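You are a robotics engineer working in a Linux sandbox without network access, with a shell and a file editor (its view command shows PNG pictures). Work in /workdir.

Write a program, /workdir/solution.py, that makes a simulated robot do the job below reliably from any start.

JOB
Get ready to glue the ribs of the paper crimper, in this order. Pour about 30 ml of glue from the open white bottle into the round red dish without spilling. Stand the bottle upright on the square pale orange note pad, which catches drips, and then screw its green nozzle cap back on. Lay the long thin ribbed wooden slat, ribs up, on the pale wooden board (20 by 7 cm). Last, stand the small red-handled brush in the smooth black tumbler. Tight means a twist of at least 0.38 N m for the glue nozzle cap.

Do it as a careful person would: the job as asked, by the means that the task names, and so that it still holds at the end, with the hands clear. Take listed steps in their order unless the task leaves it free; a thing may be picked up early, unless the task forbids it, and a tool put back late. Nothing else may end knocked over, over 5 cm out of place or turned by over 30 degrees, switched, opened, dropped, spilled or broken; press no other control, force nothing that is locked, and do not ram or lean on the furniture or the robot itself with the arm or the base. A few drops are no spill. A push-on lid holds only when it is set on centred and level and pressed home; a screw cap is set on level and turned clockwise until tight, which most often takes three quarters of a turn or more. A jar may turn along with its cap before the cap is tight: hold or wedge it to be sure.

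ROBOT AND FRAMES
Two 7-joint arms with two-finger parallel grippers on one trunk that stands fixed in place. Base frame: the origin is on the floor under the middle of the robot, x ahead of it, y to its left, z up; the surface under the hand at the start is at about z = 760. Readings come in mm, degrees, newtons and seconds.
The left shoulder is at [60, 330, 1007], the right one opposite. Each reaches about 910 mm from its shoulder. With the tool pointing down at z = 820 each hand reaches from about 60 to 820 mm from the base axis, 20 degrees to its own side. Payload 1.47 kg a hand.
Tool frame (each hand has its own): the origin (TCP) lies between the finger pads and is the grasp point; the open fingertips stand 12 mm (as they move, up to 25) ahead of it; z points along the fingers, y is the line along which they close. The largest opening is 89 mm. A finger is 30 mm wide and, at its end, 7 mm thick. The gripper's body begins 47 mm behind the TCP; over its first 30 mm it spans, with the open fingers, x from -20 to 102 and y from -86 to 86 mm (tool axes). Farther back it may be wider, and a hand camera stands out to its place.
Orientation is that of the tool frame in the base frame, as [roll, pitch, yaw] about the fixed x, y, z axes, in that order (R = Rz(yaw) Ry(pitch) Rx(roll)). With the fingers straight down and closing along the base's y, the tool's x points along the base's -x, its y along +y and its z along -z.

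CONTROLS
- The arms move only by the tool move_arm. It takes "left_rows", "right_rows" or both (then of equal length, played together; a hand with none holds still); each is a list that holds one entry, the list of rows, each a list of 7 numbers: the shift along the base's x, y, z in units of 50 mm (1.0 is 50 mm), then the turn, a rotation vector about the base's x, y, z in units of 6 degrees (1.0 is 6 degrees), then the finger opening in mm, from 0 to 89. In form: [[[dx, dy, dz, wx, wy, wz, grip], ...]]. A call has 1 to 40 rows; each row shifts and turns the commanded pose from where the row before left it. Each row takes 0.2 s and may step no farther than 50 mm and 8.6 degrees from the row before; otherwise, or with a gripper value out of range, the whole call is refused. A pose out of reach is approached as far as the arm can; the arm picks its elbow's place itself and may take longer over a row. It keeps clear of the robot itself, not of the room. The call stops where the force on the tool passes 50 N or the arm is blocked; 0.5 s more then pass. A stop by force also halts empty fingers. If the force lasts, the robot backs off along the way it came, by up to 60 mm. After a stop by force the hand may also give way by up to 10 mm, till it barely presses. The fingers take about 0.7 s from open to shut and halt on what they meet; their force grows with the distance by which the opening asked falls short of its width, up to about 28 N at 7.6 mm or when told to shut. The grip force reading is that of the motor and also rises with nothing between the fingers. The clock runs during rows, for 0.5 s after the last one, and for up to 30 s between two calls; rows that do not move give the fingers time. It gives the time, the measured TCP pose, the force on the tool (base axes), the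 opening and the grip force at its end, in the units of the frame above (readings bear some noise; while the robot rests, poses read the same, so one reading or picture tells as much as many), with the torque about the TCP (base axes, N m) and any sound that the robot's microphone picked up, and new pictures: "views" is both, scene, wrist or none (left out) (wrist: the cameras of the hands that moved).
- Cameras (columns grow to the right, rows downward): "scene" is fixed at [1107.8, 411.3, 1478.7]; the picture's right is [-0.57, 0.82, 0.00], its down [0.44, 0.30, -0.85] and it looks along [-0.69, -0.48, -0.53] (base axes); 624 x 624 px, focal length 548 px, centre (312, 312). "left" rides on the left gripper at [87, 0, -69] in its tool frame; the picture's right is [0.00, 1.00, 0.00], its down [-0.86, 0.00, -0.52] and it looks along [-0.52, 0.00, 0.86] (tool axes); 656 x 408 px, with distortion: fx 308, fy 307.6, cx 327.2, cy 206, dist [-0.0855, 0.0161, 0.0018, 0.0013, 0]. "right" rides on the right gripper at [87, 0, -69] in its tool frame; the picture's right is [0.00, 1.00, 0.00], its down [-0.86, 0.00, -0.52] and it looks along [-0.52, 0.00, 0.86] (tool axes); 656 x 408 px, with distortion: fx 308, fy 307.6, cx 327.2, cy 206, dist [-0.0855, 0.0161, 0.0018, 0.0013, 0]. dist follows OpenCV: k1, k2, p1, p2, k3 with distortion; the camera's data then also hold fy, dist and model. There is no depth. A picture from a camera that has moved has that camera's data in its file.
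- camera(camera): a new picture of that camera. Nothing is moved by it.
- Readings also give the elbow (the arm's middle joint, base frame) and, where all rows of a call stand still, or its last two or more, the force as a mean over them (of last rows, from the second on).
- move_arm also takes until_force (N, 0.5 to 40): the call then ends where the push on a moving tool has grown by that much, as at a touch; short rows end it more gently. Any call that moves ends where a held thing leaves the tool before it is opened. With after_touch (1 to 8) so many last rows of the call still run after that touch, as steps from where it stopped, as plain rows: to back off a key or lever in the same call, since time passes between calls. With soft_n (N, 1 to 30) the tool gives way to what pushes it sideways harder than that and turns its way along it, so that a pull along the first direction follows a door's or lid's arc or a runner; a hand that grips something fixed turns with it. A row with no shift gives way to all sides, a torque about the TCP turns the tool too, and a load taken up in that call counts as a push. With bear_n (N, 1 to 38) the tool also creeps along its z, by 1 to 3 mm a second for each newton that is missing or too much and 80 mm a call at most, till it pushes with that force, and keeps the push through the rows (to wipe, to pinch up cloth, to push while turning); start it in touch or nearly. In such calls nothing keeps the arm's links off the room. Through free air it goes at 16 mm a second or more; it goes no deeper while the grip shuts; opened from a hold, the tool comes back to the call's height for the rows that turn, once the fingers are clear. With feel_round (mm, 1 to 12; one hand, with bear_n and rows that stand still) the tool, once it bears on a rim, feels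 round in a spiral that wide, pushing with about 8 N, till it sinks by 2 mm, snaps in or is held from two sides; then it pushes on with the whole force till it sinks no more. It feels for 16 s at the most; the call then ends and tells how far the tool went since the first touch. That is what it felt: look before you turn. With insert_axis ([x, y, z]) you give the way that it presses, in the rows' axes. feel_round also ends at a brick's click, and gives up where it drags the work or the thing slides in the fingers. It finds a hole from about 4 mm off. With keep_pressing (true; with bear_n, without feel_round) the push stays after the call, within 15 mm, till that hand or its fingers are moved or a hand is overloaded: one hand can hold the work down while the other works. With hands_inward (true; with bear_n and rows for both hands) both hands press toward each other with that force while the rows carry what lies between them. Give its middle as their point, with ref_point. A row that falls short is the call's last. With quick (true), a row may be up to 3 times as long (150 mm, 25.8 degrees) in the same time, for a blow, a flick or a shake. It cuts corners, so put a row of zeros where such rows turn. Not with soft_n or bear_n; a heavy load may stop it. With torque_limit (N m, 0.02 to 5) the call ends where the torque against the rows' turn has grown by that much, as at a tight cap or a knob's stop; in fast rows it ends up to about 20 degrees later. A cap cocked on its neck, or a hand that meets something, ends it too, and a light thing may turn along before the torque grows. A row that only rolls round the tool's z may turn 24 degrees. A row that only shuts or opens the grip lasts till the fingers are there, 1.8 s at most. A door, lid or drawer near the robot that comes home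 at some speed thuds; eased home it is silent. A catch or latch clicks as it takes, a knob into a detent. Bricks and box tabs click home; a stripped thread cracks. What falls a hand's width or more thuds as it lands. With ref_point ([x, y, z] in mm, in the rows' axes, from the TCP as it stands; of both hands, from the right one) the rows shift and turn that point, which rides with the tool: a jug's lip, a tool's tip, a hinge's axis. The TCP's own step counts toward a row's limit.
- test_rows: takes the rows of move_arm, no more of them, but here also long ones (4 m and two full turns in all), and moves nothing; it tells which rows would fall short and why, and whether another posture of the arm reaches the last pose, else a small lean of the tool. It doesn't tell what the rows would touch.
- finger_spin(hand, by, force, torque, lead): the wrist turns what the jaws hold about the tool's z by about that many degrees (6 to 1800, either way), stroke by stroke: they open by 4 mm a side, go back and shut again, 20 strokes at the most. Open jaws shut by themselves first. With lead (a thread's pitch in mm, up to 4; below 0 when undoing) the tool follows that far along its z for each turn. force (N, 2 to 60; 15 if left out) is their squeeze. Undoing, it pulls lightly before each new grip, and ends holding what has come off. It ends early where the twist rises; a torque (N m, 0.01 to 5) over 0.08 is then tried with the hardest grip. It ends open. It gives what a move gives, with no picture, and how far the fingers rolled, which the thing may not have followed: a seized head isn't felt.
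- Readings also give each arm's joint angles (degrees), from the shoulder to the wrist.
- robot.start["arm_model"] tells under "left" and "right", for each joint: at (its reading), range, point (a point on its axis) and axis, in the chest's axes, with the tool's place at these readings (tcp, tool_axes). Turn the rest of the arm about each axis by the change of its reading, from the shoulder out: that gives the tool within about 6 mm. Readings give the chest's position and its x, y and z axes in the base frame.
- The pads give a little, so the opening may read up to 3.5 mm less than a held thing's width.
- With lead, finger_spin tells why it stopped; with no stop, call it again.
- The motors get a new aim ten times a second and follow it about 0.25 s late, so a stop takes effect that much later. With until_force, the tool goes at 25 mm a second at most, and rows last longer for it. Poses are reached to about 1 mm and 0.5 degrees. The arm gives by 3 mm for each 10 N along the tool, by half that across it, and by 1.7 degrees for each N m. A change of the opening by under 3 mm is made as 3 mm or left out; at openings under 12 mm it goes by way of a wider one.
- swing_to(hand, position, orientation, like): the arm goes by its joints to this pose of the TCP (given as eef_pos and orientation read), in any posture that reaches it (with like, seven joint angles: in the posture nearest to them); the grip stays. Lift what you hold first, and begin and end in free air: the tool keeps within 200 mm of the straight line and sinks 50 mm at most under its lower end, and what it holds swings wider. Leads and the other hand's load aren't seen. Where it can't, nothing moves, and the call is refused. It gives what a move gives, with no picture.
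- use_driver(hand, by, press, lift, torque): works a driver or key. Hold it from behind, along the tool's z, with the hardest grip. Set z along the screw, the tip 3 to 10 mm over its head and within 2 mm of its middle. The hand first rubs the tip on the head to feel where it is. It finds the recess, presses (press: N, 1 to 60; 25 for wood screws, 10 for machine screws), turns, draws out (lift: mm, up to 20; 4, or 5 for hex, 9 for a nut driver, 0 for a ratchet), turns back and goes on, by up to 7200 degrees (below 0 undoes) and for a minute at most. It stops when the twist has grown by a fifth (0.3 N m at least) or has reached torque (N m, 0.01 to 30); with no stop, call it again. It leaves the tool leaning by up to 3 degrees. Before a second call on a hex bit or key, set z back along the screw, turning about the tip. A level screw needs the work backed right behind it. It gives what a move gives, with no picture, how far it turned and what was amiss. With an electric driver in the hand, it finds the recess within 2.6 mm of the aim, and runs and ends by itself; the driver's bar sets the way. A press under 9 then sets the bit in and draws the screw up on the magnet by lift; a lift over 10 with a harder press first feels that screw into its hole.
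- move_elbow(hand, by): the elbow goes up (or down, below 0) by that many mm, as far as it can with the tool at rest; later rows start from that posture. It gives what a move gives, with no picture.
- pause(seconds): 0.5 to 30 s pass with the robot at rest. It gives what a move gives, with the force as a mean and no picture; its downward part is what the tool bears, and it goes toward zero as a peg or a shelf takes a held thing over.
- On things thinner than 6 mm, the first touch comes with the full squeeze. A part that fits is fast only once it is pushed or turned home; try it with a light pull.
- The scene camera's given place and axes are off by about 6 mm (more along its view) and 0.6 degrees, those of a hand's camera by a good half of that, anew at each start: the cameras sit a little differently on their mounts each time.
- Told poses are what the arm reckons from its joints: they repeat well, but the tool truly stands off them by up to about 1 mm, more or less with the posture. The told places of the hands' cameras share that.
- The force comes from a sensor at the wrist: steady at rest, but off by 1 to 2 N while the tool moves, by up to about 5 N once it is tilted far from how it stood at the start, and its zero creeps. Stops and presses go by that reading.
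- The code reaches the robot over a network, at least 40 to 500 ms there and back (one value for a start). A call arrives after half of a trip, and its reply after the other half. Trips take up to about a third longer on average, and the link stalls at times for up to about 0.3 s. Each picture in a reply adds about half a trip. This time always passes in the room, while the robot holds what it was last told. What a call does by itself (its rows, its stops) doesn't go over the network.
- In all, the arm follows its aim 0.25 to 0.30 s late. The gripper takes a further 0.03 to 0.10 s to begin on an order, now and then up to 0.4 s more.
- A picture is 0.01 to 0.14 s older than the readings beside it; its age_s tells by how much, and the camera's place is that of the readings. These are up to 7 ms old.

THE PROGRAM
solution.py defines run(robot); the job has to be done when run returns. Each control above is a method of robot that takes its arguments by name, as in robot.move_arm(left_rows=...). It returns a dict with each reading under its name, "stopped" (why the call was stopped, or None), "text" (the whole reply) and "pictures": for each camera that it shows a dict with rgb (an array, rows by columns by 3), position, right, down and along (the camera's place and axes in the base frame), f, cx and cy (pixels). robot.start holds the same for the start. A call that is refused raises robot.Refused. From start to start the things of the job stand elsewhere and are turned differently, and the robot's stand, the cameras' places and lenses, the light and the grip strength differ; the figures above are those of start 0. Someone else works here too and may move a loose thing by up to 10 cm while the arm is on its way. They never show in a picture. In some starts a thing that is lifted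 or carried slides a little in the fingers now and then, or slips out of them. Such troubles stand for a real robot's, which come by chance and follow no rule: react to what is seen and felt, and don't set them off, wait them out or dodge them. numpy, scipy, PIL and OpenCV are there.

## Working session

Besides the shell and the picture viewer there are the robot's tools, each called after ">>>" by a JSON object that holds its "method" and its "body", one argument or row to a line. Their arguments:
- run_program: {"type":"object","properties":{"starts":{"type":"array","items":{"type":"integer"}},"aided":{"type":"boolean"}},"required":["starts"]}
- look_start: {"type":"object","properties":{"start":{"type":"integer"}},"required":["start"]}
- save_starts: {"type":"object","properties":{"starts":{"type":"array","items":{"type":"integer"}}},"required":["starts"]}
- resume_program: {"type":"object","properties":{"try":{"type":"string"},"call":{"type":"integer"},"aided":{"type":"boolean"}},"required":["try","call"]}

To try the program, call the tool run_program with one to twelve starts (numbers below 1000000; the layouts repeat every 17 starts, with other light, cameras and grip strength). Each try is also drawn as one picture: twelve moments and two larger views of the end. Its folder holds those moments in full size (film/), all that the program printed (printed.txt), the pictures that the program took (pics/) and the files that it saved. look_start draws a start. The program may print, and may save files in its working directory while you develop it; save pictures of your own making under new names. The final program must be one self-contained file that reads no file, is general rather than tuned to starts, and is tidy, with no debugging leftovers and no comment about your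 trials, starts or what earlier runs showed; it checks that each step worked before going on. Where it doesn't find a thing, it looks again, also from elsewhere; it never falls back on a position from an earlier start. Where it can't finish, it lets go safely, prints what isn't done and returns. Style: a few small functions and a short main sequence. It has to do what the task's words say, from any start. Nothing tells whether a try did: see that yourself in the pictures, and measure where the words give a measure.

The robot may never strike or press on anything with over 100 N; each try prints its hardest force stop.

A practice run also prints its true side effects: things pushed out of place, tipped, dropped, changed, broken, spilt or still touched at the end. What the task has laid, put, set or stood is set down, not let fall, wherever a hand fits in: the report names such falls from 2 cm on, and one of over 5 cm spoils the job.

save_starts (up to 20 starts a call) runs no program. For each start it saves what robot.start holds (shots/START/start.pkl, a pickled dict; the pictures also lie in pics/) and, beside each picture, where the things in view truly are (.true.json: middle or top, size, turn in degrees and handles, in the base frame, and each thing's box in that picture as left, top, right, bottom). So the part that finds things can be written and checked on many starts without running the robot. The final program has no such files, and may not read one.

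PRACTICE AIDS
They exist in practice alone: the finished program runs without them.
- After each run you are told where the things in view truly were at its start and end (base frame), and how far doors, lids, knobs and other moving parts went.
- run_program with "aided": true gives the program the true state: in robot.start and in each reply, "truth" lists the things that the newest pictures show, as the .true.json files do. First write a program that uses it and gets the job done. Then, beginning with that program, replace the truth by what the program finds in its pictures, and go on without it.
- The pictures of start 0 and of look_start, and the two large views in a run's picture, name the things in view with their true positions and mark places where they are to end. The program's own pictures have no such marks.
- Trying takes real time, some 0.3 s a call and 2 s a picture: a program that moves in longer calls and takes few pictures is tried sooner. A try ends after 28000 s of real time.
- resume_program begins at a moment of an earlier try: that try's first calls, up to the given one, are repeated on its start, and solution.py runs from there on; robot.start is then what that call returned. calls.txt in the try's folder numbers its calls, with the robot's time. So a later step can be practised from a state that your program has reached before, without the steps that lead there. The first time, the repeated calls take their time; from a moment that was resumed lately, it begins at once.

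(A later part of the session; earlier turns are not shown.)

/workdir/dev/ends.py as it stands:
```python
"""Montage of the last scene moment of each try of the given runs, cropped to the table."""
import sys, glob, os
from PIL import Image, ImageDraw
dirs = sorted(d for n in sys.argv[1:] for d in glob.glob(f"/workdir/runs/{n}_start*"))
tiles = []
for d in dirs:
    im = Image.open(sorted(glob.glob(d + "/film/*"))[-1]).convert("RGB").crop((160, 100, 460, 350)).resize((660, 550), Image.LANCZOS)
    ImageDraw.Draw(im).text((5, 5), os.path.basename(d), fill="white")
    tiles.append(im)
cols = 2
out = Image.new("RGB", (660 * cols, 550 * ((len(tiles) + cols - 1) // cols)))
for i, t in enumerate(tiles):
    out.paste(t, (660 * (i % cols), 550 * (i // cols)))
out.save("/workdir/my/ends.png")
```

View /workdir/my/m616.png

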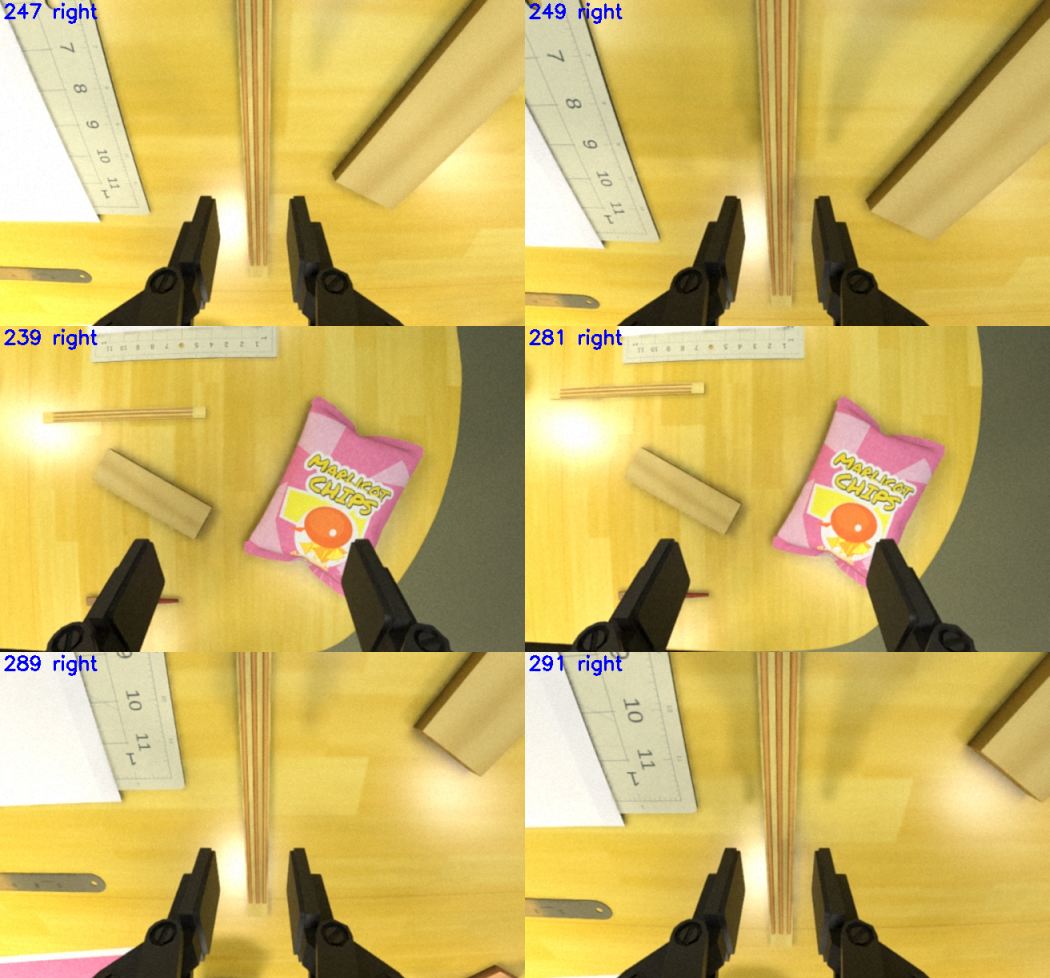

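View /workdir/my/m618.png

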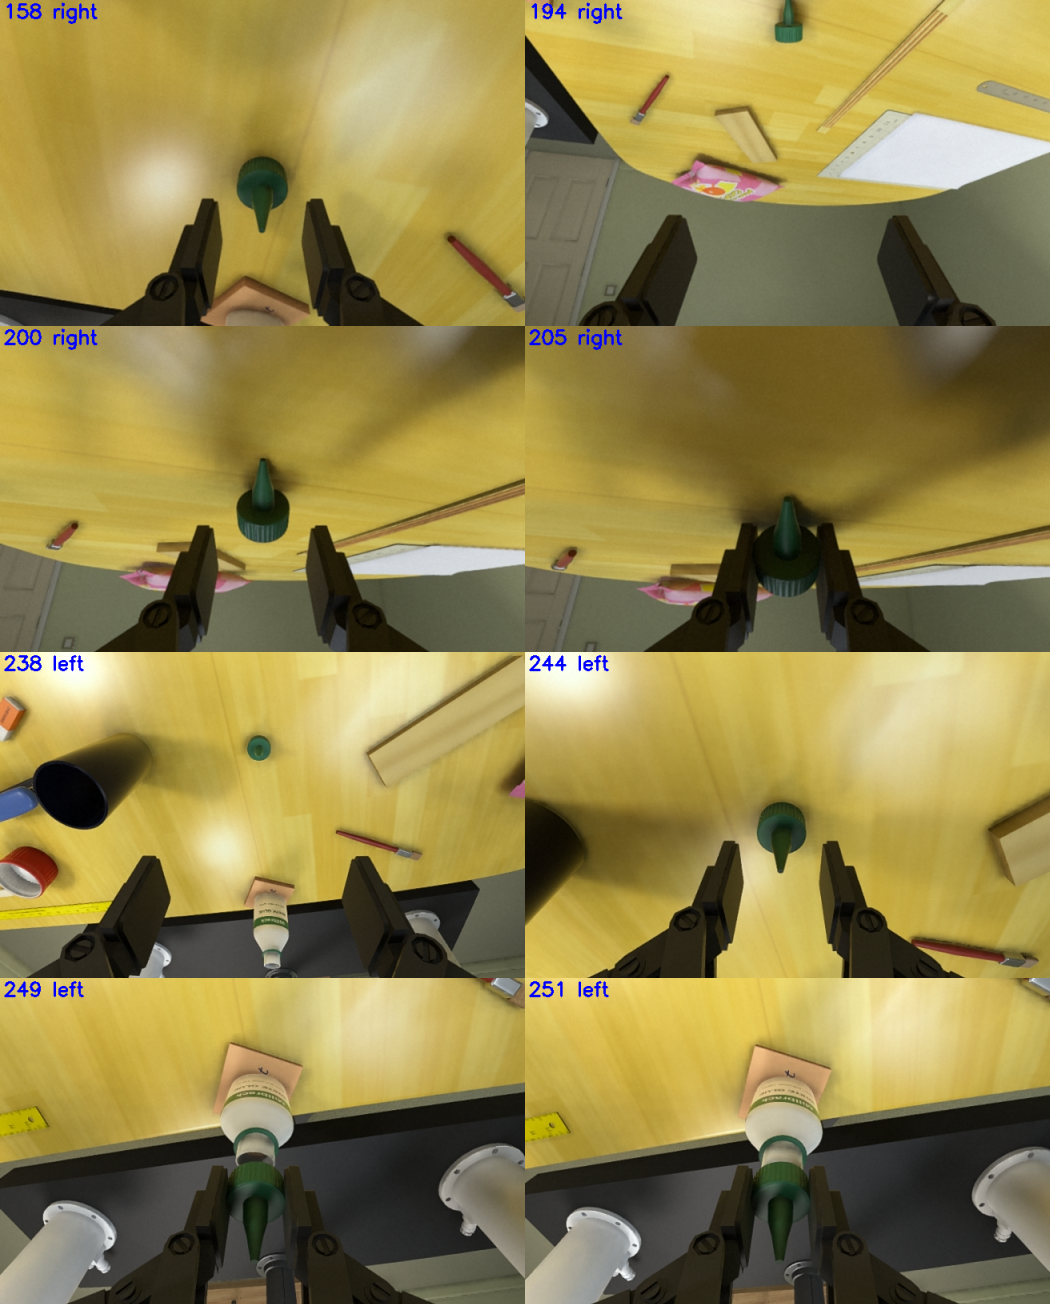

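View /workdir/my/m619.png

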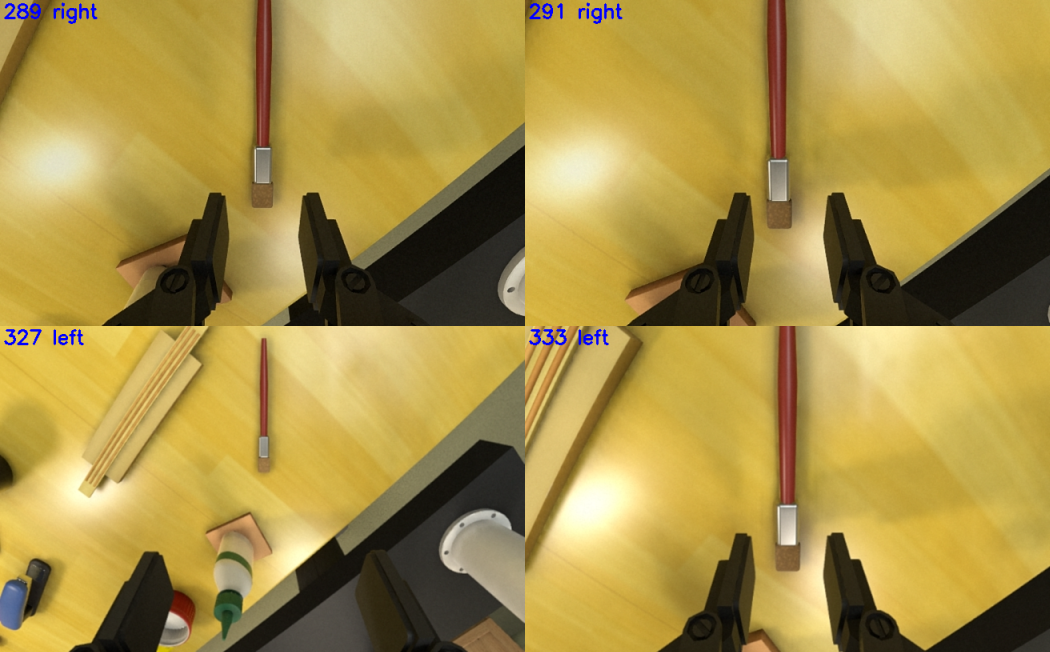

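>>> {"method": "run_program", "body": {
  "starts": [620,621,622,623]
}}

```text
start 620: the program ran to its end; ended at 597 s after 320 calls; force stops 0; side effects: none; picture: runs/057_start620/film.png
truly, at the start (base frame, mm): white glue bottle middle [603.0, -241.0, 823.0], turned -153.0 degrees; glue dish middle [463.0, 152.0, 783.0], turned -92.0 degrees; sticky notes middle [306.0, 88.0, 765.0], turned 94.0 degrees; three-rib crimper slat middle [678.0, -273.0, 762.0], turned -91.0 degrees; scrap board middle [559.0, -381.0, 766.0], turned 130.0 degrees; glue brush middle [332.0, -168.0, 765.0], turned 67.0 degrees; black tumbler middle [720.0, 56.0, 823.0], turned -123.0 degrees; glue nozzle cap middle [460.0, -100.0, 783.0], turned 90.0 degrees
truly, at the end (base frame, mm): white glue bottle middle [305.0, 92.0, 833.0], turned -71.0 degrees; glue dish middle [463.0, 152.0, 783.0], turned -92.0 degrees; sticky notes middle [306.0, 88.0, 765.0], turned 94.0 degrees; three-rib crimper slat middle [557.0, -376.0, 774.0], turned -50.0 degrees; scrap board middle [559.0, -381.0, 766.0], turned 130.0 degrees; glue brush middle [704.0, 49.0, 847.0], turned -170.0 degrees; black tumbler middle [720.0, 56.0, 823.0], turned -123.0 degrees; glue stick cap middle [480.0, 430.0, 842.0], turned 90.0 degrees; glue stick middle [480.0, 430.0, 804.0], turned 90.0 degrees; bone folder middle [390.0, 480.0, 763.0], turned 90.0 degrees; yardstick middle [320.0, 600.0, 761.0], turned 90.0 degrees; spring clamp arm middle [432.0, 649.0, 773.0], turned to -0.0 degrees (shut 0.0, open 36.0); spring clamp middle [463.0, 645.0, 773.0], turned 90.0 degrees; finished prop bag middle [550.0, -650.0, 783.0]
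truly, parts that move: stapler arm turns from 0 (shut) to 9 (open) degrees: -0 at the start, -0 to -0 on the way, -0 at the end; binder clip handle turns from 0 (shut) to 42 (open) degrees: -0 at the start, -0 to -0 on the way, -0 at the end; binder clip handle turns from 0 (shut) to 42 (open) degrees: -0 at the start, -0 to -0 on the way, -0 at the end; left glasses arm turns from 0 (shut) to 72 (open) degrees: 0 at the start, 0 to 0 on the way, 0 at the end; spring clamp arm turns from 0 (shut) to 36 (open) degrees: -0 at the start, -0 to -0 on the way, -0 at the end; binder clip handle turns from 0 (shut) to 42 (open) degrees: -0 at the start, -0 to -0 on the way, -0 at the end
Done, with about 32 ml of glue in the dish.

start 621: the program ran to its end; ended at 595 s after 325 calls; force stops 0; side effects: none; picture: runs/057_start621/film.png
truly, at the start (base frame, mm): white glue bottle middle [533.0, -19.0, 823.0], turned -30.0 degrees; glue dish middle [432.0, 323.0, 783.0], turned -102.0 degrees; sticky notes middle [262.0, -58.0, 765.0], turned 132.0 degrees; three-rib crimper slat middle [677.0, -117.0, 762.0], turned -84.0 degrees; scrap board middle [505.0, -159.0, 766.0], turned 5.0 degrees; glue brush middle [318.0, -360.0, 765.0], turned -8.0 degrees; black tumbler middle [557.0, 105.0, 823.0], turned 133.0 degrees; glue nozzle cap middle [410.0, -50.0, 783.0], turned 90.0 degrees; stapler arm middle [535.0, 272.0, 801.0], turned to -0.0 degrees (shut 0.0, open 9.0)
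truly, at the end (base frame, mm): white glue bottle middle [262.0, -58.0, 833.0], turned -53.0 degrees; glue dish middle [432.0, 323.0, 783.0], turned -102.0 degrees; sticky notes middle [263.0, -58.0, 765.0], turned 132.0 degrees; three-rib crimper slat middle [505.0, -157.0, 774.0], turned -175.0 degrees; scrap board middle [505.0, -159.0, 766.0], turned 5.0 degrees; glue brush middle [554.0, 106.0, 849.0], turned -168.0 degrees; black tumbler middle [557.0, 105.0, 823.0], turned 133.0 degrees; glue stick cap middle [430.0, 480.0, 842.0], turned 90.0 degrees; glue stick middle [430.0, 480.0, 804.0], turned 90.0 degrees; bone folder middle [340.0, 530.0, 763.0], turned 90.0 degrees; finished prop bag middle [500.0, -600.0, 783.0]; yardstick middle [270.0, 650.0, 761.0], turned 90.0 degrees; spring clamp arm middle [382.0, 699.0, 773.0], turned to -0.0 degrees (shut 0.0, open 36.0); spring clamp middle [413.0, 695.0, 773.0], turned 90.0 degrees; stapler arm middle [535.0, 272.0, 801.0], turned to -0.0 degrees (shut 0.0, open 9.0); stapler middle [535.0, 270.0, 776.0], turned 98.0 degrees
truly, parts that move: stapler arm turns from 0 (shut) to 9 (open) degrees: -0 at the start, -0 to -0 on the way, -0 at the end; binder clip handle turns from 0 (shut) to 42 (open) degrees: -0 at the start, -0 to -0 on the way, -0 at the end; binder clip handle turns from 0 (shut) to 42 (open) degrees: -0 at the start, -0 to -0 on the way, -0 at the end; left glasses arm turns from 0 (shut) to 72 (open) degrees: 0 at the start, 0 to 0 on the way, 0 at the end; spring clamp arm turns from 0 (shut) to 36 (open) degrees: -0 at the start, -0 to -0 on the way, -0 at the end; binder clip handle turns from 0 (shut) to 42 (open) degrees: -0 at the start, -0 to -0 on the way, -0 at the end
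Done, with about 31 ml of glue in the dish.

start 622: the program ran to its end; ended at 653 s after 368 calls; force stops 0; side effects: none; picture: runs/057_start622/film.png
truly, at the start (base frame, mm): white glue bottle middle [718.0, -1.0, 823.0], turned -176.0 degrees; glue dish middle [438.0, 88.0, 783.0], turned 172.0 degrees; sticky notes middle [302.0, 9.0, 765.0], turned 30.0 degrees; three-rib crimper slat middle [695.0, -120.0, 762.0], turned -8.0 degrees; scrap board middle [531.0, -286.0, 766.0], turned -132.0 degrees; glue brush middle [302.0, -125.0, 765.0], turned 14.0 degrees; black tumbler middle [565.0, 100.0, 823.0], turned -70.0 degrees; stapler arm middle [535.0, 272.0, 801.0], turned to -0.0 degrees (shut 0.0, open 9.0); glue nozzle cap middle [410.0, -50.0, 783.0], turned 90.0 degrees; stapler middle [535.0, 270.0, 776.0], turned 98.0 degrees
truly, at the end (base frame, mm): white glue bottle middle [303.0, 7.0, 833.0], turned -151.0 degrees; glue dish middle [438.0, 88.0, 783.0], turned 172.0 degrees; sticky notes middle [303.0, 9.0, 765.0], turned 30.0 degrees; three-rib crimper slat middle [532.0, -286.0, 774.0], turned 48.0 degrees; scrap board middle [531.0, -286.0, 766.0], turned -132.0 degrees; glue brush middle [581.0, 106.0, 847.0], turned 24.0 degrees; black tumbler middle [565.0, 100.0, 823.0], turned -70.0 degrees; glue stick cap middle [430.0, 480.0, 842.0], turned 90.0 degrees; glue stick middle [430.0, 480.0, 804.0], turned 90.0 degrees; bone folder middle [340.0, 530.0, 763.0], turned 90.0 degrees; finished prop bag middle [500.0, -600.0, 783.0]; yardstick middle [270.0, 650.0, 761.0], turned 90.0 degrees; spring clamp arm middle [382.0, 699.0, 773.0], turned to -0.0 degrees (shut 0.0, open 36.0); spring clamp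 middle [413.0, 695.0, 773.0], turned 90.0 degrees; stapler arm middle [535.0, 272.0, 801.0], turned to -0.0 degrees (shut 0.0, open 9.0); stapler middle [535.0, 270.0, 776.0], turned 98.0 degrees
truly, parts that move: stapler arm turns from 0 (shut) to 9 (open) degrees: -0 at the start, -0 to -0 on the way, -0 at the end; binder clip handle turns from 0 (shut) to 42 (open) degrees: -0 at the start, -0 to -0 on the way, -0 at the end; binder clip handle turns from 0 (shut) to 42 (open) degrees: -0 at the start, -0 to -0 on the way, -0 at the end; left glasses arm turns from 0 (shut) to 72 (open) degrees: 0 at the start, 0 to 0 on the way, 0 at the end; binder clip handle turns from 0 (shut) to 42 (open) degrees: -0 at the start, -0 to -0 on the way, -0 at the end; spring clamp arm turns from 0 (shut) to 36 (open) degrees: -0 at the start, -0 to -0 on the way, -0 at the end
Beginning again: the pad is not where it was.
Beginning again: the left hand did not arrive.
Done, with about 31 ml of glue in the dish.

start 623: the program ran to its end; ended at 637 s after 330 calls; force stops 0; side effects: none; picture: runs/057_start623/film.png
truly, at the start (base frame, mm): white glue bottle middle [756.0, -6.0, 823.0], turned 85.0 degrees; glue dish middle [428.0, 214.0, 783.0], turned -169.0 degrees; sticky notes middle [407.0, -134.0, 765.0], turned -56.0 degrees; three-rib crimper slat middle [672.0, -131.0, 762.0], turned -99.0 degrees; scrap board middle [546.0, -136.0, 766.0], turned 105.0 degrees; glue brush middle [423.0, -313.0, 765.0], turned 164.0 degrees; black tumbler middle [775.0, 176.0, 823.0], turned 111.0 degrees; glue nozzle cap middle [460.0, -50.0, 783.0], turned 90.0 degrees
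truly, at the end (base frame, mm): white glue bottle middle [407.0, -131.0, 833.0], turned 110.0 degrees; glue dish middle [428.0, 214.0, 783.0], turned -169.0 degrees; sticky notes middle [407.0, -134.0, 765.0], turned -56.0 degrees; three-rib crimper slat middle [540.0, -133.0, 774.0], turned -75.0 degrees; scrap board middle [541.0, -135.0, 766.0], turned 105.0 degrees; glue brush middle [779.0, 194.0, 847.0], turned 63.0 degrees; black tumbler middle [775.0, 176.0, 823.0], turned 111.0 degrees; glue stick cap middle [480.0, 480.0, 842.0], turned 90.0 degrees; glue stick middle [480.0, 480.0, 804.0], turned 90.0 degrees; bone folder middle [390.0, 530.0, 763.0], turned 90.0 degrees; yardstick middle [320.0, 650.0, 761.0], turned 90.0 degrees; spring clamp arm middle [432.0, 699.0, 773.0], turned to -0.0 degrees (shut 0.0, open 36.0); finished prop bag middle [550.0, -600.0, 783.0]; spring clamp middle [463.0, 695.0, 773.0], turned 90.0 degrees; glue nozzle cap middle [407.0, -131.0, 907.0], turned -175.0 degrees
truly, parts that move: stapler arm turns from 0 (shut) to 9 (open) degrees: -0 at the start, -0 to -0 on the way, -0 at the end; binder clip handle turns from 0 (shut) to 42 (open) degrees: -0 at the start, -0 to -0 on the way, -0 at the end; binder clip handle turns from 0 (shut) to 42 (open) degrees: -0 at the start, -0 to -0 on the way, -0 at the end; binder clip handle turns from 0 (shut) to 42 (open) degrees: -0 at the start, -0 to -0 on the way, -0 at the end; spring clamp arm turns from 0 (shut) to 36 (open) degrees: -0 at the start, -0 to -0 on the way, -0 at the end; left glasses arm turns from 0 (shut) to 72 (open) degrees: 0 at the start, 0 to 0 on the way, 0 at the end
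Done, with about 32 ml of glue in the dish.
```

```bash
cd /workdir && python dev/ends.py 057; for s in 622 623; do echo == $s; awk '{printf "%s:%s ", $1, substr($4,1,4)} END {print ""}' runs/057_start$s/calls.txt | fold -w 220; done
```

```text
== 622
1:swin 2:came 3:swin 4:came 5:swin 6:came 7:swin 8:came 9:swin 10:came 11:swin 12:came 13:swin 14:came 15:swin 16:came 17:swin 18:came 19:swin 20:came 21:swin 22:swin 23:swin 24:came 25:move 26:came 27:move 28:came 29:mo
ve 30:came 31:move 32:move 33:move 34:came 35:move 36:move 37:came 38:move 39:came 40:came 41:move 42:came 43:move 44:came 45:move 46:came 47:move 48:came 49:move 50:came 51:move 52:came 53:move 54:came 55:move 56:came 5
7:move 58:came 59:move 60:came 61:move 62:came 63:move 64:came 65:move 66:came 67:move 68:came 69:move 70:came 71:move 72:came 73:move 74:came 75:move 76:came 77:move 78:came 79:move 80:came 81:move 82:came 83:move 84:ca
me 85:move 86:came 87:move 88:came 89:move 90:came 91:move 92:came 93:move 94:came 95:move 96:came 97:move 98:came 99:move 100:came 101:move 102:came 103:move 104:came 105:move 106:came 107:move 108:came 109:move 110:cam
e 111:move 112:came 113:move 114:came 115:move 116:came 117:move 118:paus 119:move 120:move 121:move 122:move 123:swin 124:came 125:came 126:move 127:move 128:came 129:move 130:move 131:move 132:move 133:swin 134:move 13
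5:swin 136:came 137:swin 138:came 139:swin 140:came 141:swin 142:came 143:swin 144:came 145:swin 146:came 147:swin 148:came 149:swin 150:move 151:move 152:swin 153:came 154:came 155:move 156:move 157:came 158:move 159:mo
ve 160:swin 161:move 162:move 163:move 164:move 165:move 166:move 167:move 168:move 169:swin 170:came 171:swin 172:came 173:swin 174:came 175:swin 176:came 177:swin 178:came 179:swin 180:came 181:swin 182:came 183:swin 1
84:came 185:swin 186:came 187:swin 188:came 189:swin 190:swin 191:swin 192:came 193:move 194:came 195:move 196:came 197:move 198:came 199:move 200:move 201:move 202:move 203:came 204:move 205:came 206:move 207:move 208:m
ove 209:move 210:move 211:move 212:swin 213:swin 214:came 215:move 216:came 217:move 218:came 219:move 220:came 221:move 222:move 223:came 224:swin 225:move 226:move 227:move 228:move 229:move 230:move 231:move 232:move 
233:move 234:move 235:move 236:move 237:move 238:move 239:move 240:move 241:move 242:move 243:move 244:move 245:swin 246:move 247:move 248:move 249:move 250:swin 251:swin 252:came 253:swin 254:came 255:swin 256:came 257:
swin 258:came 259:swin 260:came 261:swin 262:came 263:swin 264:came 265:swin 266:came 267:swin 268:came 269:swin 270:came 271:swin 272:swin 273:swin 274:came 275:move 276:came 277:move 278:came 279:move 280:came 281:move
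 282:move 283:move 284:move 285:came 286:move 287:move 288:move 289:move 290:move 291:move 292:move 293:move 294:swin 295:swin 296:came 297:swin 298:came 299:swin 300:came 301:swin 302:came 303:swin 304:came 305:swin 306
:came 307:swin 308:came 309:swin 310:came 311:swin 312:came 313:swin 314:came 315:swin 316:swin 317:swin 318:came 319:move 320:came 321:move 322:came 323:move 324:came 325:move 326:move 327:move 328:move 329:came 330:mov
e 331:move 332:swin 333:came 334:came 335:move 336:move 337:move 338:came 339:move 340:move 341:move 342:swin 343:move 344:move 345:swin 346:swin 347:came 348:swin 349:came 350:swin 351:came 352:swin 353:came 354:swin 35
5:came 356:swin 357:came 358:swin 359:came 360:swin 361:came 362:swin 363:came 364:swin 365:came 366:swin 367:swin 
== 623
1:swin 2:came 3:swin 4:came 5:swin 6:came 7:swin 8:came 9:swin 10:came 11:swin 12:came 13:swin 14:came 15:swin 16:came 17:swin 18:came 19:swin 20:came 21:swin 22:swin 23:swin 24:came 25:move 26:came 27:move 28:came 29:mo
ve 30:came 31:move 32:move 33:move 34:came 35:move 36:move 37:came 38:move 39:came 40:came 41:move 42:came 43:move 44:came 45:move 46:came 47:move 48:came 49:move 50:came 51:move 52:came 53:move 54:came 55:move 56:came 5
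7:move 58:came 59:move 60:came 61:move 62:came 63:move 64:came 65:move 66:came 67:move 68:came 69:move 70:came 71:move 72:came 73:move 74:came 75:move 76:came 77:move 78:came 79:move 80:came 81:move 82:came 83:move 84:ca
me 85:move 86:came 87:move 88:came 89:move 90:came 91:move 92:came 93:move 94:came 95:move 96:came 97:move 98:came 99:move 100:came 101:move 102:came 103:move 104:came 105:move 106:came 107:move 108:came 109:move 110:cam
e 111:move 112:paus 113:move 114:move 115:move 116:move 117:swin 118:came 119:came 120:move 121:move 122:came 123:move 124:move 125:swin 126:move 127:move 128:swin 129:swin 130:came 131:swin 132:came 133:swin 134:came 13
5:swin 136:came 137:swin 138:came 139:swin 140:came 141:swin 142:came 143:swin 144:came 145:swin 146:came 147:swin 148:came 149:swin 150:swin 151:swin 152:came 153:move 154:came 155:move 156:came 157:move 158:came 159:mo
ve 160:move 161:move 162:move 163:came 164:move 165:came 166:move 167:move 168:move 169:move 170:move 171:move 172:swin 173:swin 174:came 175:move 176:came 177:move 178:came 179:move 180:came 181:move 182:move 183:came 1
84:swin 185:move 186:move 187:move 188:move 189:move 190:move 191:move 192:move 193:move 194:move 195:move 196:move 197:move 198:move 199:move 200:move 201:move 202:move 203:move 204:move 205:move 206:move 207:swin 208:m
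ove 209:move 210:move 211:move 212:swin 213:swin 214:came 215:swin 216:came 217:swin 218:came 219:swin 220:came 221:swin 222:came 223:swin 224:came 225:swin 226:came 227:swin 228:came 229:swin 230:came 231:swin 232:came 
233:swin 234:swin 235:swin 236:came 237:move 238:came 239:move 240:came 241:move 242:came 243:move 244:move 245:move 246:move 247:came 248:move 249:move 250:move 251:move 252:move 253:move 254:move 255:move 256:swin 257:
swin 258:came 259:swin 260:came 261:swin 262:came 263:swin 264:came 265:swin 266:came 267:swin 268:came 269:swin 270:came 271:swin 272:came 273:swin 274:came 275:swin 276:came 277:swin 278:swin 279:swin 280:came 281:move
 282:came 283:move 284:came 285:move 286:came 287:move 288:move 289:move 290:move 291:came 292:move 293:move 294:swin 295:came 296:came 297:move 298:move 299:move 300:came 301:move 302:move 303:move 304:swin 305:move 306
:move 307:swin 308:swin 309:came 310:swin 311:came 312:swin 313:came 314:swin 315:swin 316:came 317:swin 318:came 319:swin 320:came 321:swin 322:came 323:swin 324:came 325:swin 326:came 327:swin 328:came 329:swin 330:swi
n 
```

View /workdir/my/ends.png

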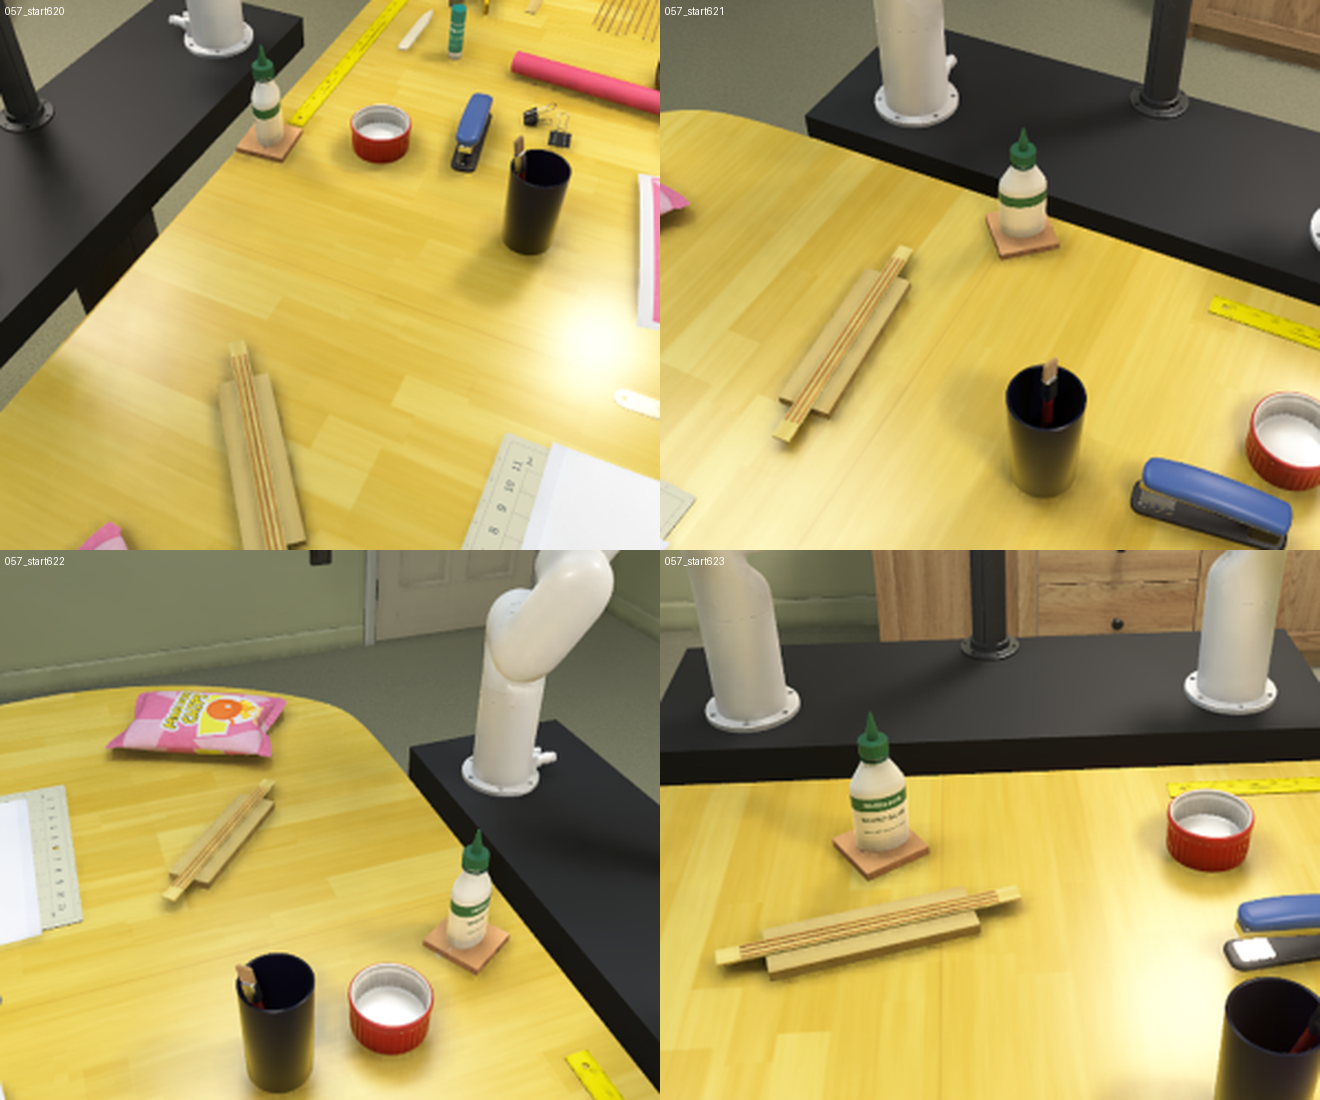

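```bash
cd /workdir && cat src/d_bot.py
```

```text
# ---------------------------------------------------------------- driving the robot

Held = namedtuple("Held", "hand grasp least")
Held.__doc__ = "The hand, the tool's pose in the thing's frame, and the opening under which the thing has slipped."


class Things(dict):
    def __missing__(self, name):
        raise Trouble(f"the {name} was not found")


class Bot:
    """The robot with its newest readings, and what it knows of the things and of the job."""

    def __init__(self, robot):
        self.robot, self.reading = robot, dict(robot.start)
        self.arms = {hand: Arm(robot.start, hand) for hand in HANDS}
        self.grip = {hand: OPEN for hand in HANDS}
        self.mounts, self.casts = {hand: [] for hand in HANDS}, {hand: [] for hand in HANDS}
        self.things, self.held, self.placed, self.views, self.misses = Things(), {}, set(), [], []
        self.glue, self.cap_turn, self.tight = 0.0, 0.0, False
        self.clutter = lambda points: np.full(points.shape[:-1], 999.0)

    def call(self, control, **arguments):
        try:
            self.reading.update(getattr(self.robot, control)(**arguments))
        except self.robot.Refused as refusal:
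            raise Trouble(f"{control} was refused: {refusal}") from refusal
        require(not self.lost(), f"the {' and the '.join(self.lost())} slipped")

    def lost(self):
        return [name for name, held in self.held.items() if self.width(held.hand) < held.least]

    def pose(self, hand):
        axes = Rotation.from_euler("xyz", self.reading[hand + "_orientation"], degrees=True).as_matrix()
        return Pose(np.array(self.reading[hand + "_eef_pos"], float), axes)

    def joints(self, hand):
        return np.array(self.reading[hand + "_joint angles"], float)

    def width(self, hand):
        return self.reading[hand + "_width"]

    def load(self, hand):
        return next((name for name, held in self.held.items() if held.hand == hand), None)

    def where(self, name):
        if name not in self.held:
            return self.things[name]
        return self.pose(self.held[name].hand) @ self.held[name].grasp.inverse()

    def posts(self, names):
        standing = [(self.things[name].position, POSTS[name]) for name in names if name in self.things and name not in self.held]
        return [(x, y, radius, z + height) for (x, y, z), posts in standing for radius, height in posts if z < TABLE + 50]

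    def hull(self, hand, joints=None):
        """Centres and radii of spheres that cover an arm and its load, or only the arm at other joint angles."""
        joints, name = (self.joints(hand), self.load(hand)) if joints is None else (joints, None)
        (centres,), radii, _ = self.arms[hand].hull(joints[None], self.width(hand))
        if name is None:
            return centres, radii
        return np.r_[centres, self.where(name).place(LOAD_BALLS[name][:, :3])], np.r_[radii, LOAD_BALLS[name][:, 3]]

    def is_at(self, hand, goal, slack):
        miss = goal.inverse() @ self.pose(hand)
        return length(miss.position) < slack and length(turn_between(np.eye(3), miss.axes)) < slack / 2

    def play(self, hand, poses, step=40, turn=8, **options):
        """Moves along straight legs through these poses; tells why it was stopped, if it was."""
        rows = []
        for start, end in zip([self.pose(hand), *poses], poses):
            shift, spin = end.position - start.position, turn_between(start.axes, end.axes)
            count = int(max(length(shift) / step, length(spin) / turn)) + 1
            rows += [[*(shift / count / 50).tolist(), *(spin / count / 6).tolist(), float(self.grip[hand])]] * count
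        for first in range(0, len(rows), 40):
            self.call("move_arm", **{hand + "_rows": [rows[first:first + 40]]}, **options)
            if self.reading["stopped"]:
                return self.reading["stopped"]
        return ""

    def move(self, hand, *poses, **pace):
        """Moves through free air. Rows count from the last aim, which a press leaves off, so a miss is made up once."""
        stop = self.play(hand, poses, **pace)
        if not (stop or self.is_at(hand, poses[-1], 3)) and length(self.reading[hand + "_contact_force"]) < 8:
            stop = self.play(hand, poses[-1:], **pace)
        require(self.is_at(hand, poses[-1], 8), f"the {hand} hand did not arrive {stop}".strip())

    def jaws(self, hand, opening):
        self.grip[hand] = opening
        self.call("move_arm", **{hand + "_rows": [[[0, 0, 0, 0, 0, 0, float(opening)]]]})

    def view(self, hand):
        """A new picture. The first ones also tell the camera's colour cast and, by the open fingers, where it truly sits."""
        self.call("camera", camera=hand)
        picture, tool = self.reading["pictures"][hand], self.pose(hand)
        if len(self.mounts[hand]) < 3:
            told = View(picture, picture["position"])
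            fingers = refine([told], FINGER_MODEL, tool, (6, 6, 6, 0, 0, 0), 12).pose
            self.mounts[hand].append((told.position - fingers.position) @ tool.axes)
            self.casts[hand].append(colour_cast(told.rgb))
        picture = {**picture, "rgb": picture["rgb"] / np.median(self.casts[hand], 0)}
        position = tool.position + tool.axes @ np.median(self.mounts[hand], 0)
        return View(picture, position) if self.load(hand) else View(picture, position, tool, self.width(hand))

    def plans(self, hands, route, options, swing=True, count=600, **how):
        """The ways to follow a route with one of these hands, the best first."""
        found = [plan for hand in hands for plan in Planner(self, hand, **how).search(route, options, swing, count)]
        require(found, "no way was found that is in reach and clear")
        return sorted(found, key=lambda plan: plan.cost)

    def begin(self, route, plans):
        """Swings to the beginning of a route, by one plan after another till the arm's posture allows the rest."""
        for _ in range(6):
            require(plans, "the arm has no posture for the way")
            plan, way = plans[0], route(**plans[0].choice)
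            angles = Rotation.from_matrix(way.take[0].axes).as_euler("xyz", degrees=True)
            with suppress(Trouble):
                self.call("swing_to", hand=plan.hand, position=way.take[0].position.tolist(), orientation=angles.tolist(),
                          like=plan.first.tolist())
                joints = self.joints(plan.hand)
                as_planned = abs(joints - plan.first).max() < 8
                if self.is_at(plan.hand, way.take[0], 12) and (as_planned or plan.planner.play(way, joints[None], False)[0] < np.inf):
                    return plan
            plans = [other for other in plans if abs(other.first - plan.first).max() > 20]
        raise Trouble("the arm cannot swing there")

    def swing(self, hands, route, options, **how):
        return self.begin(route, self.plans(hands, route, options, **how))
```

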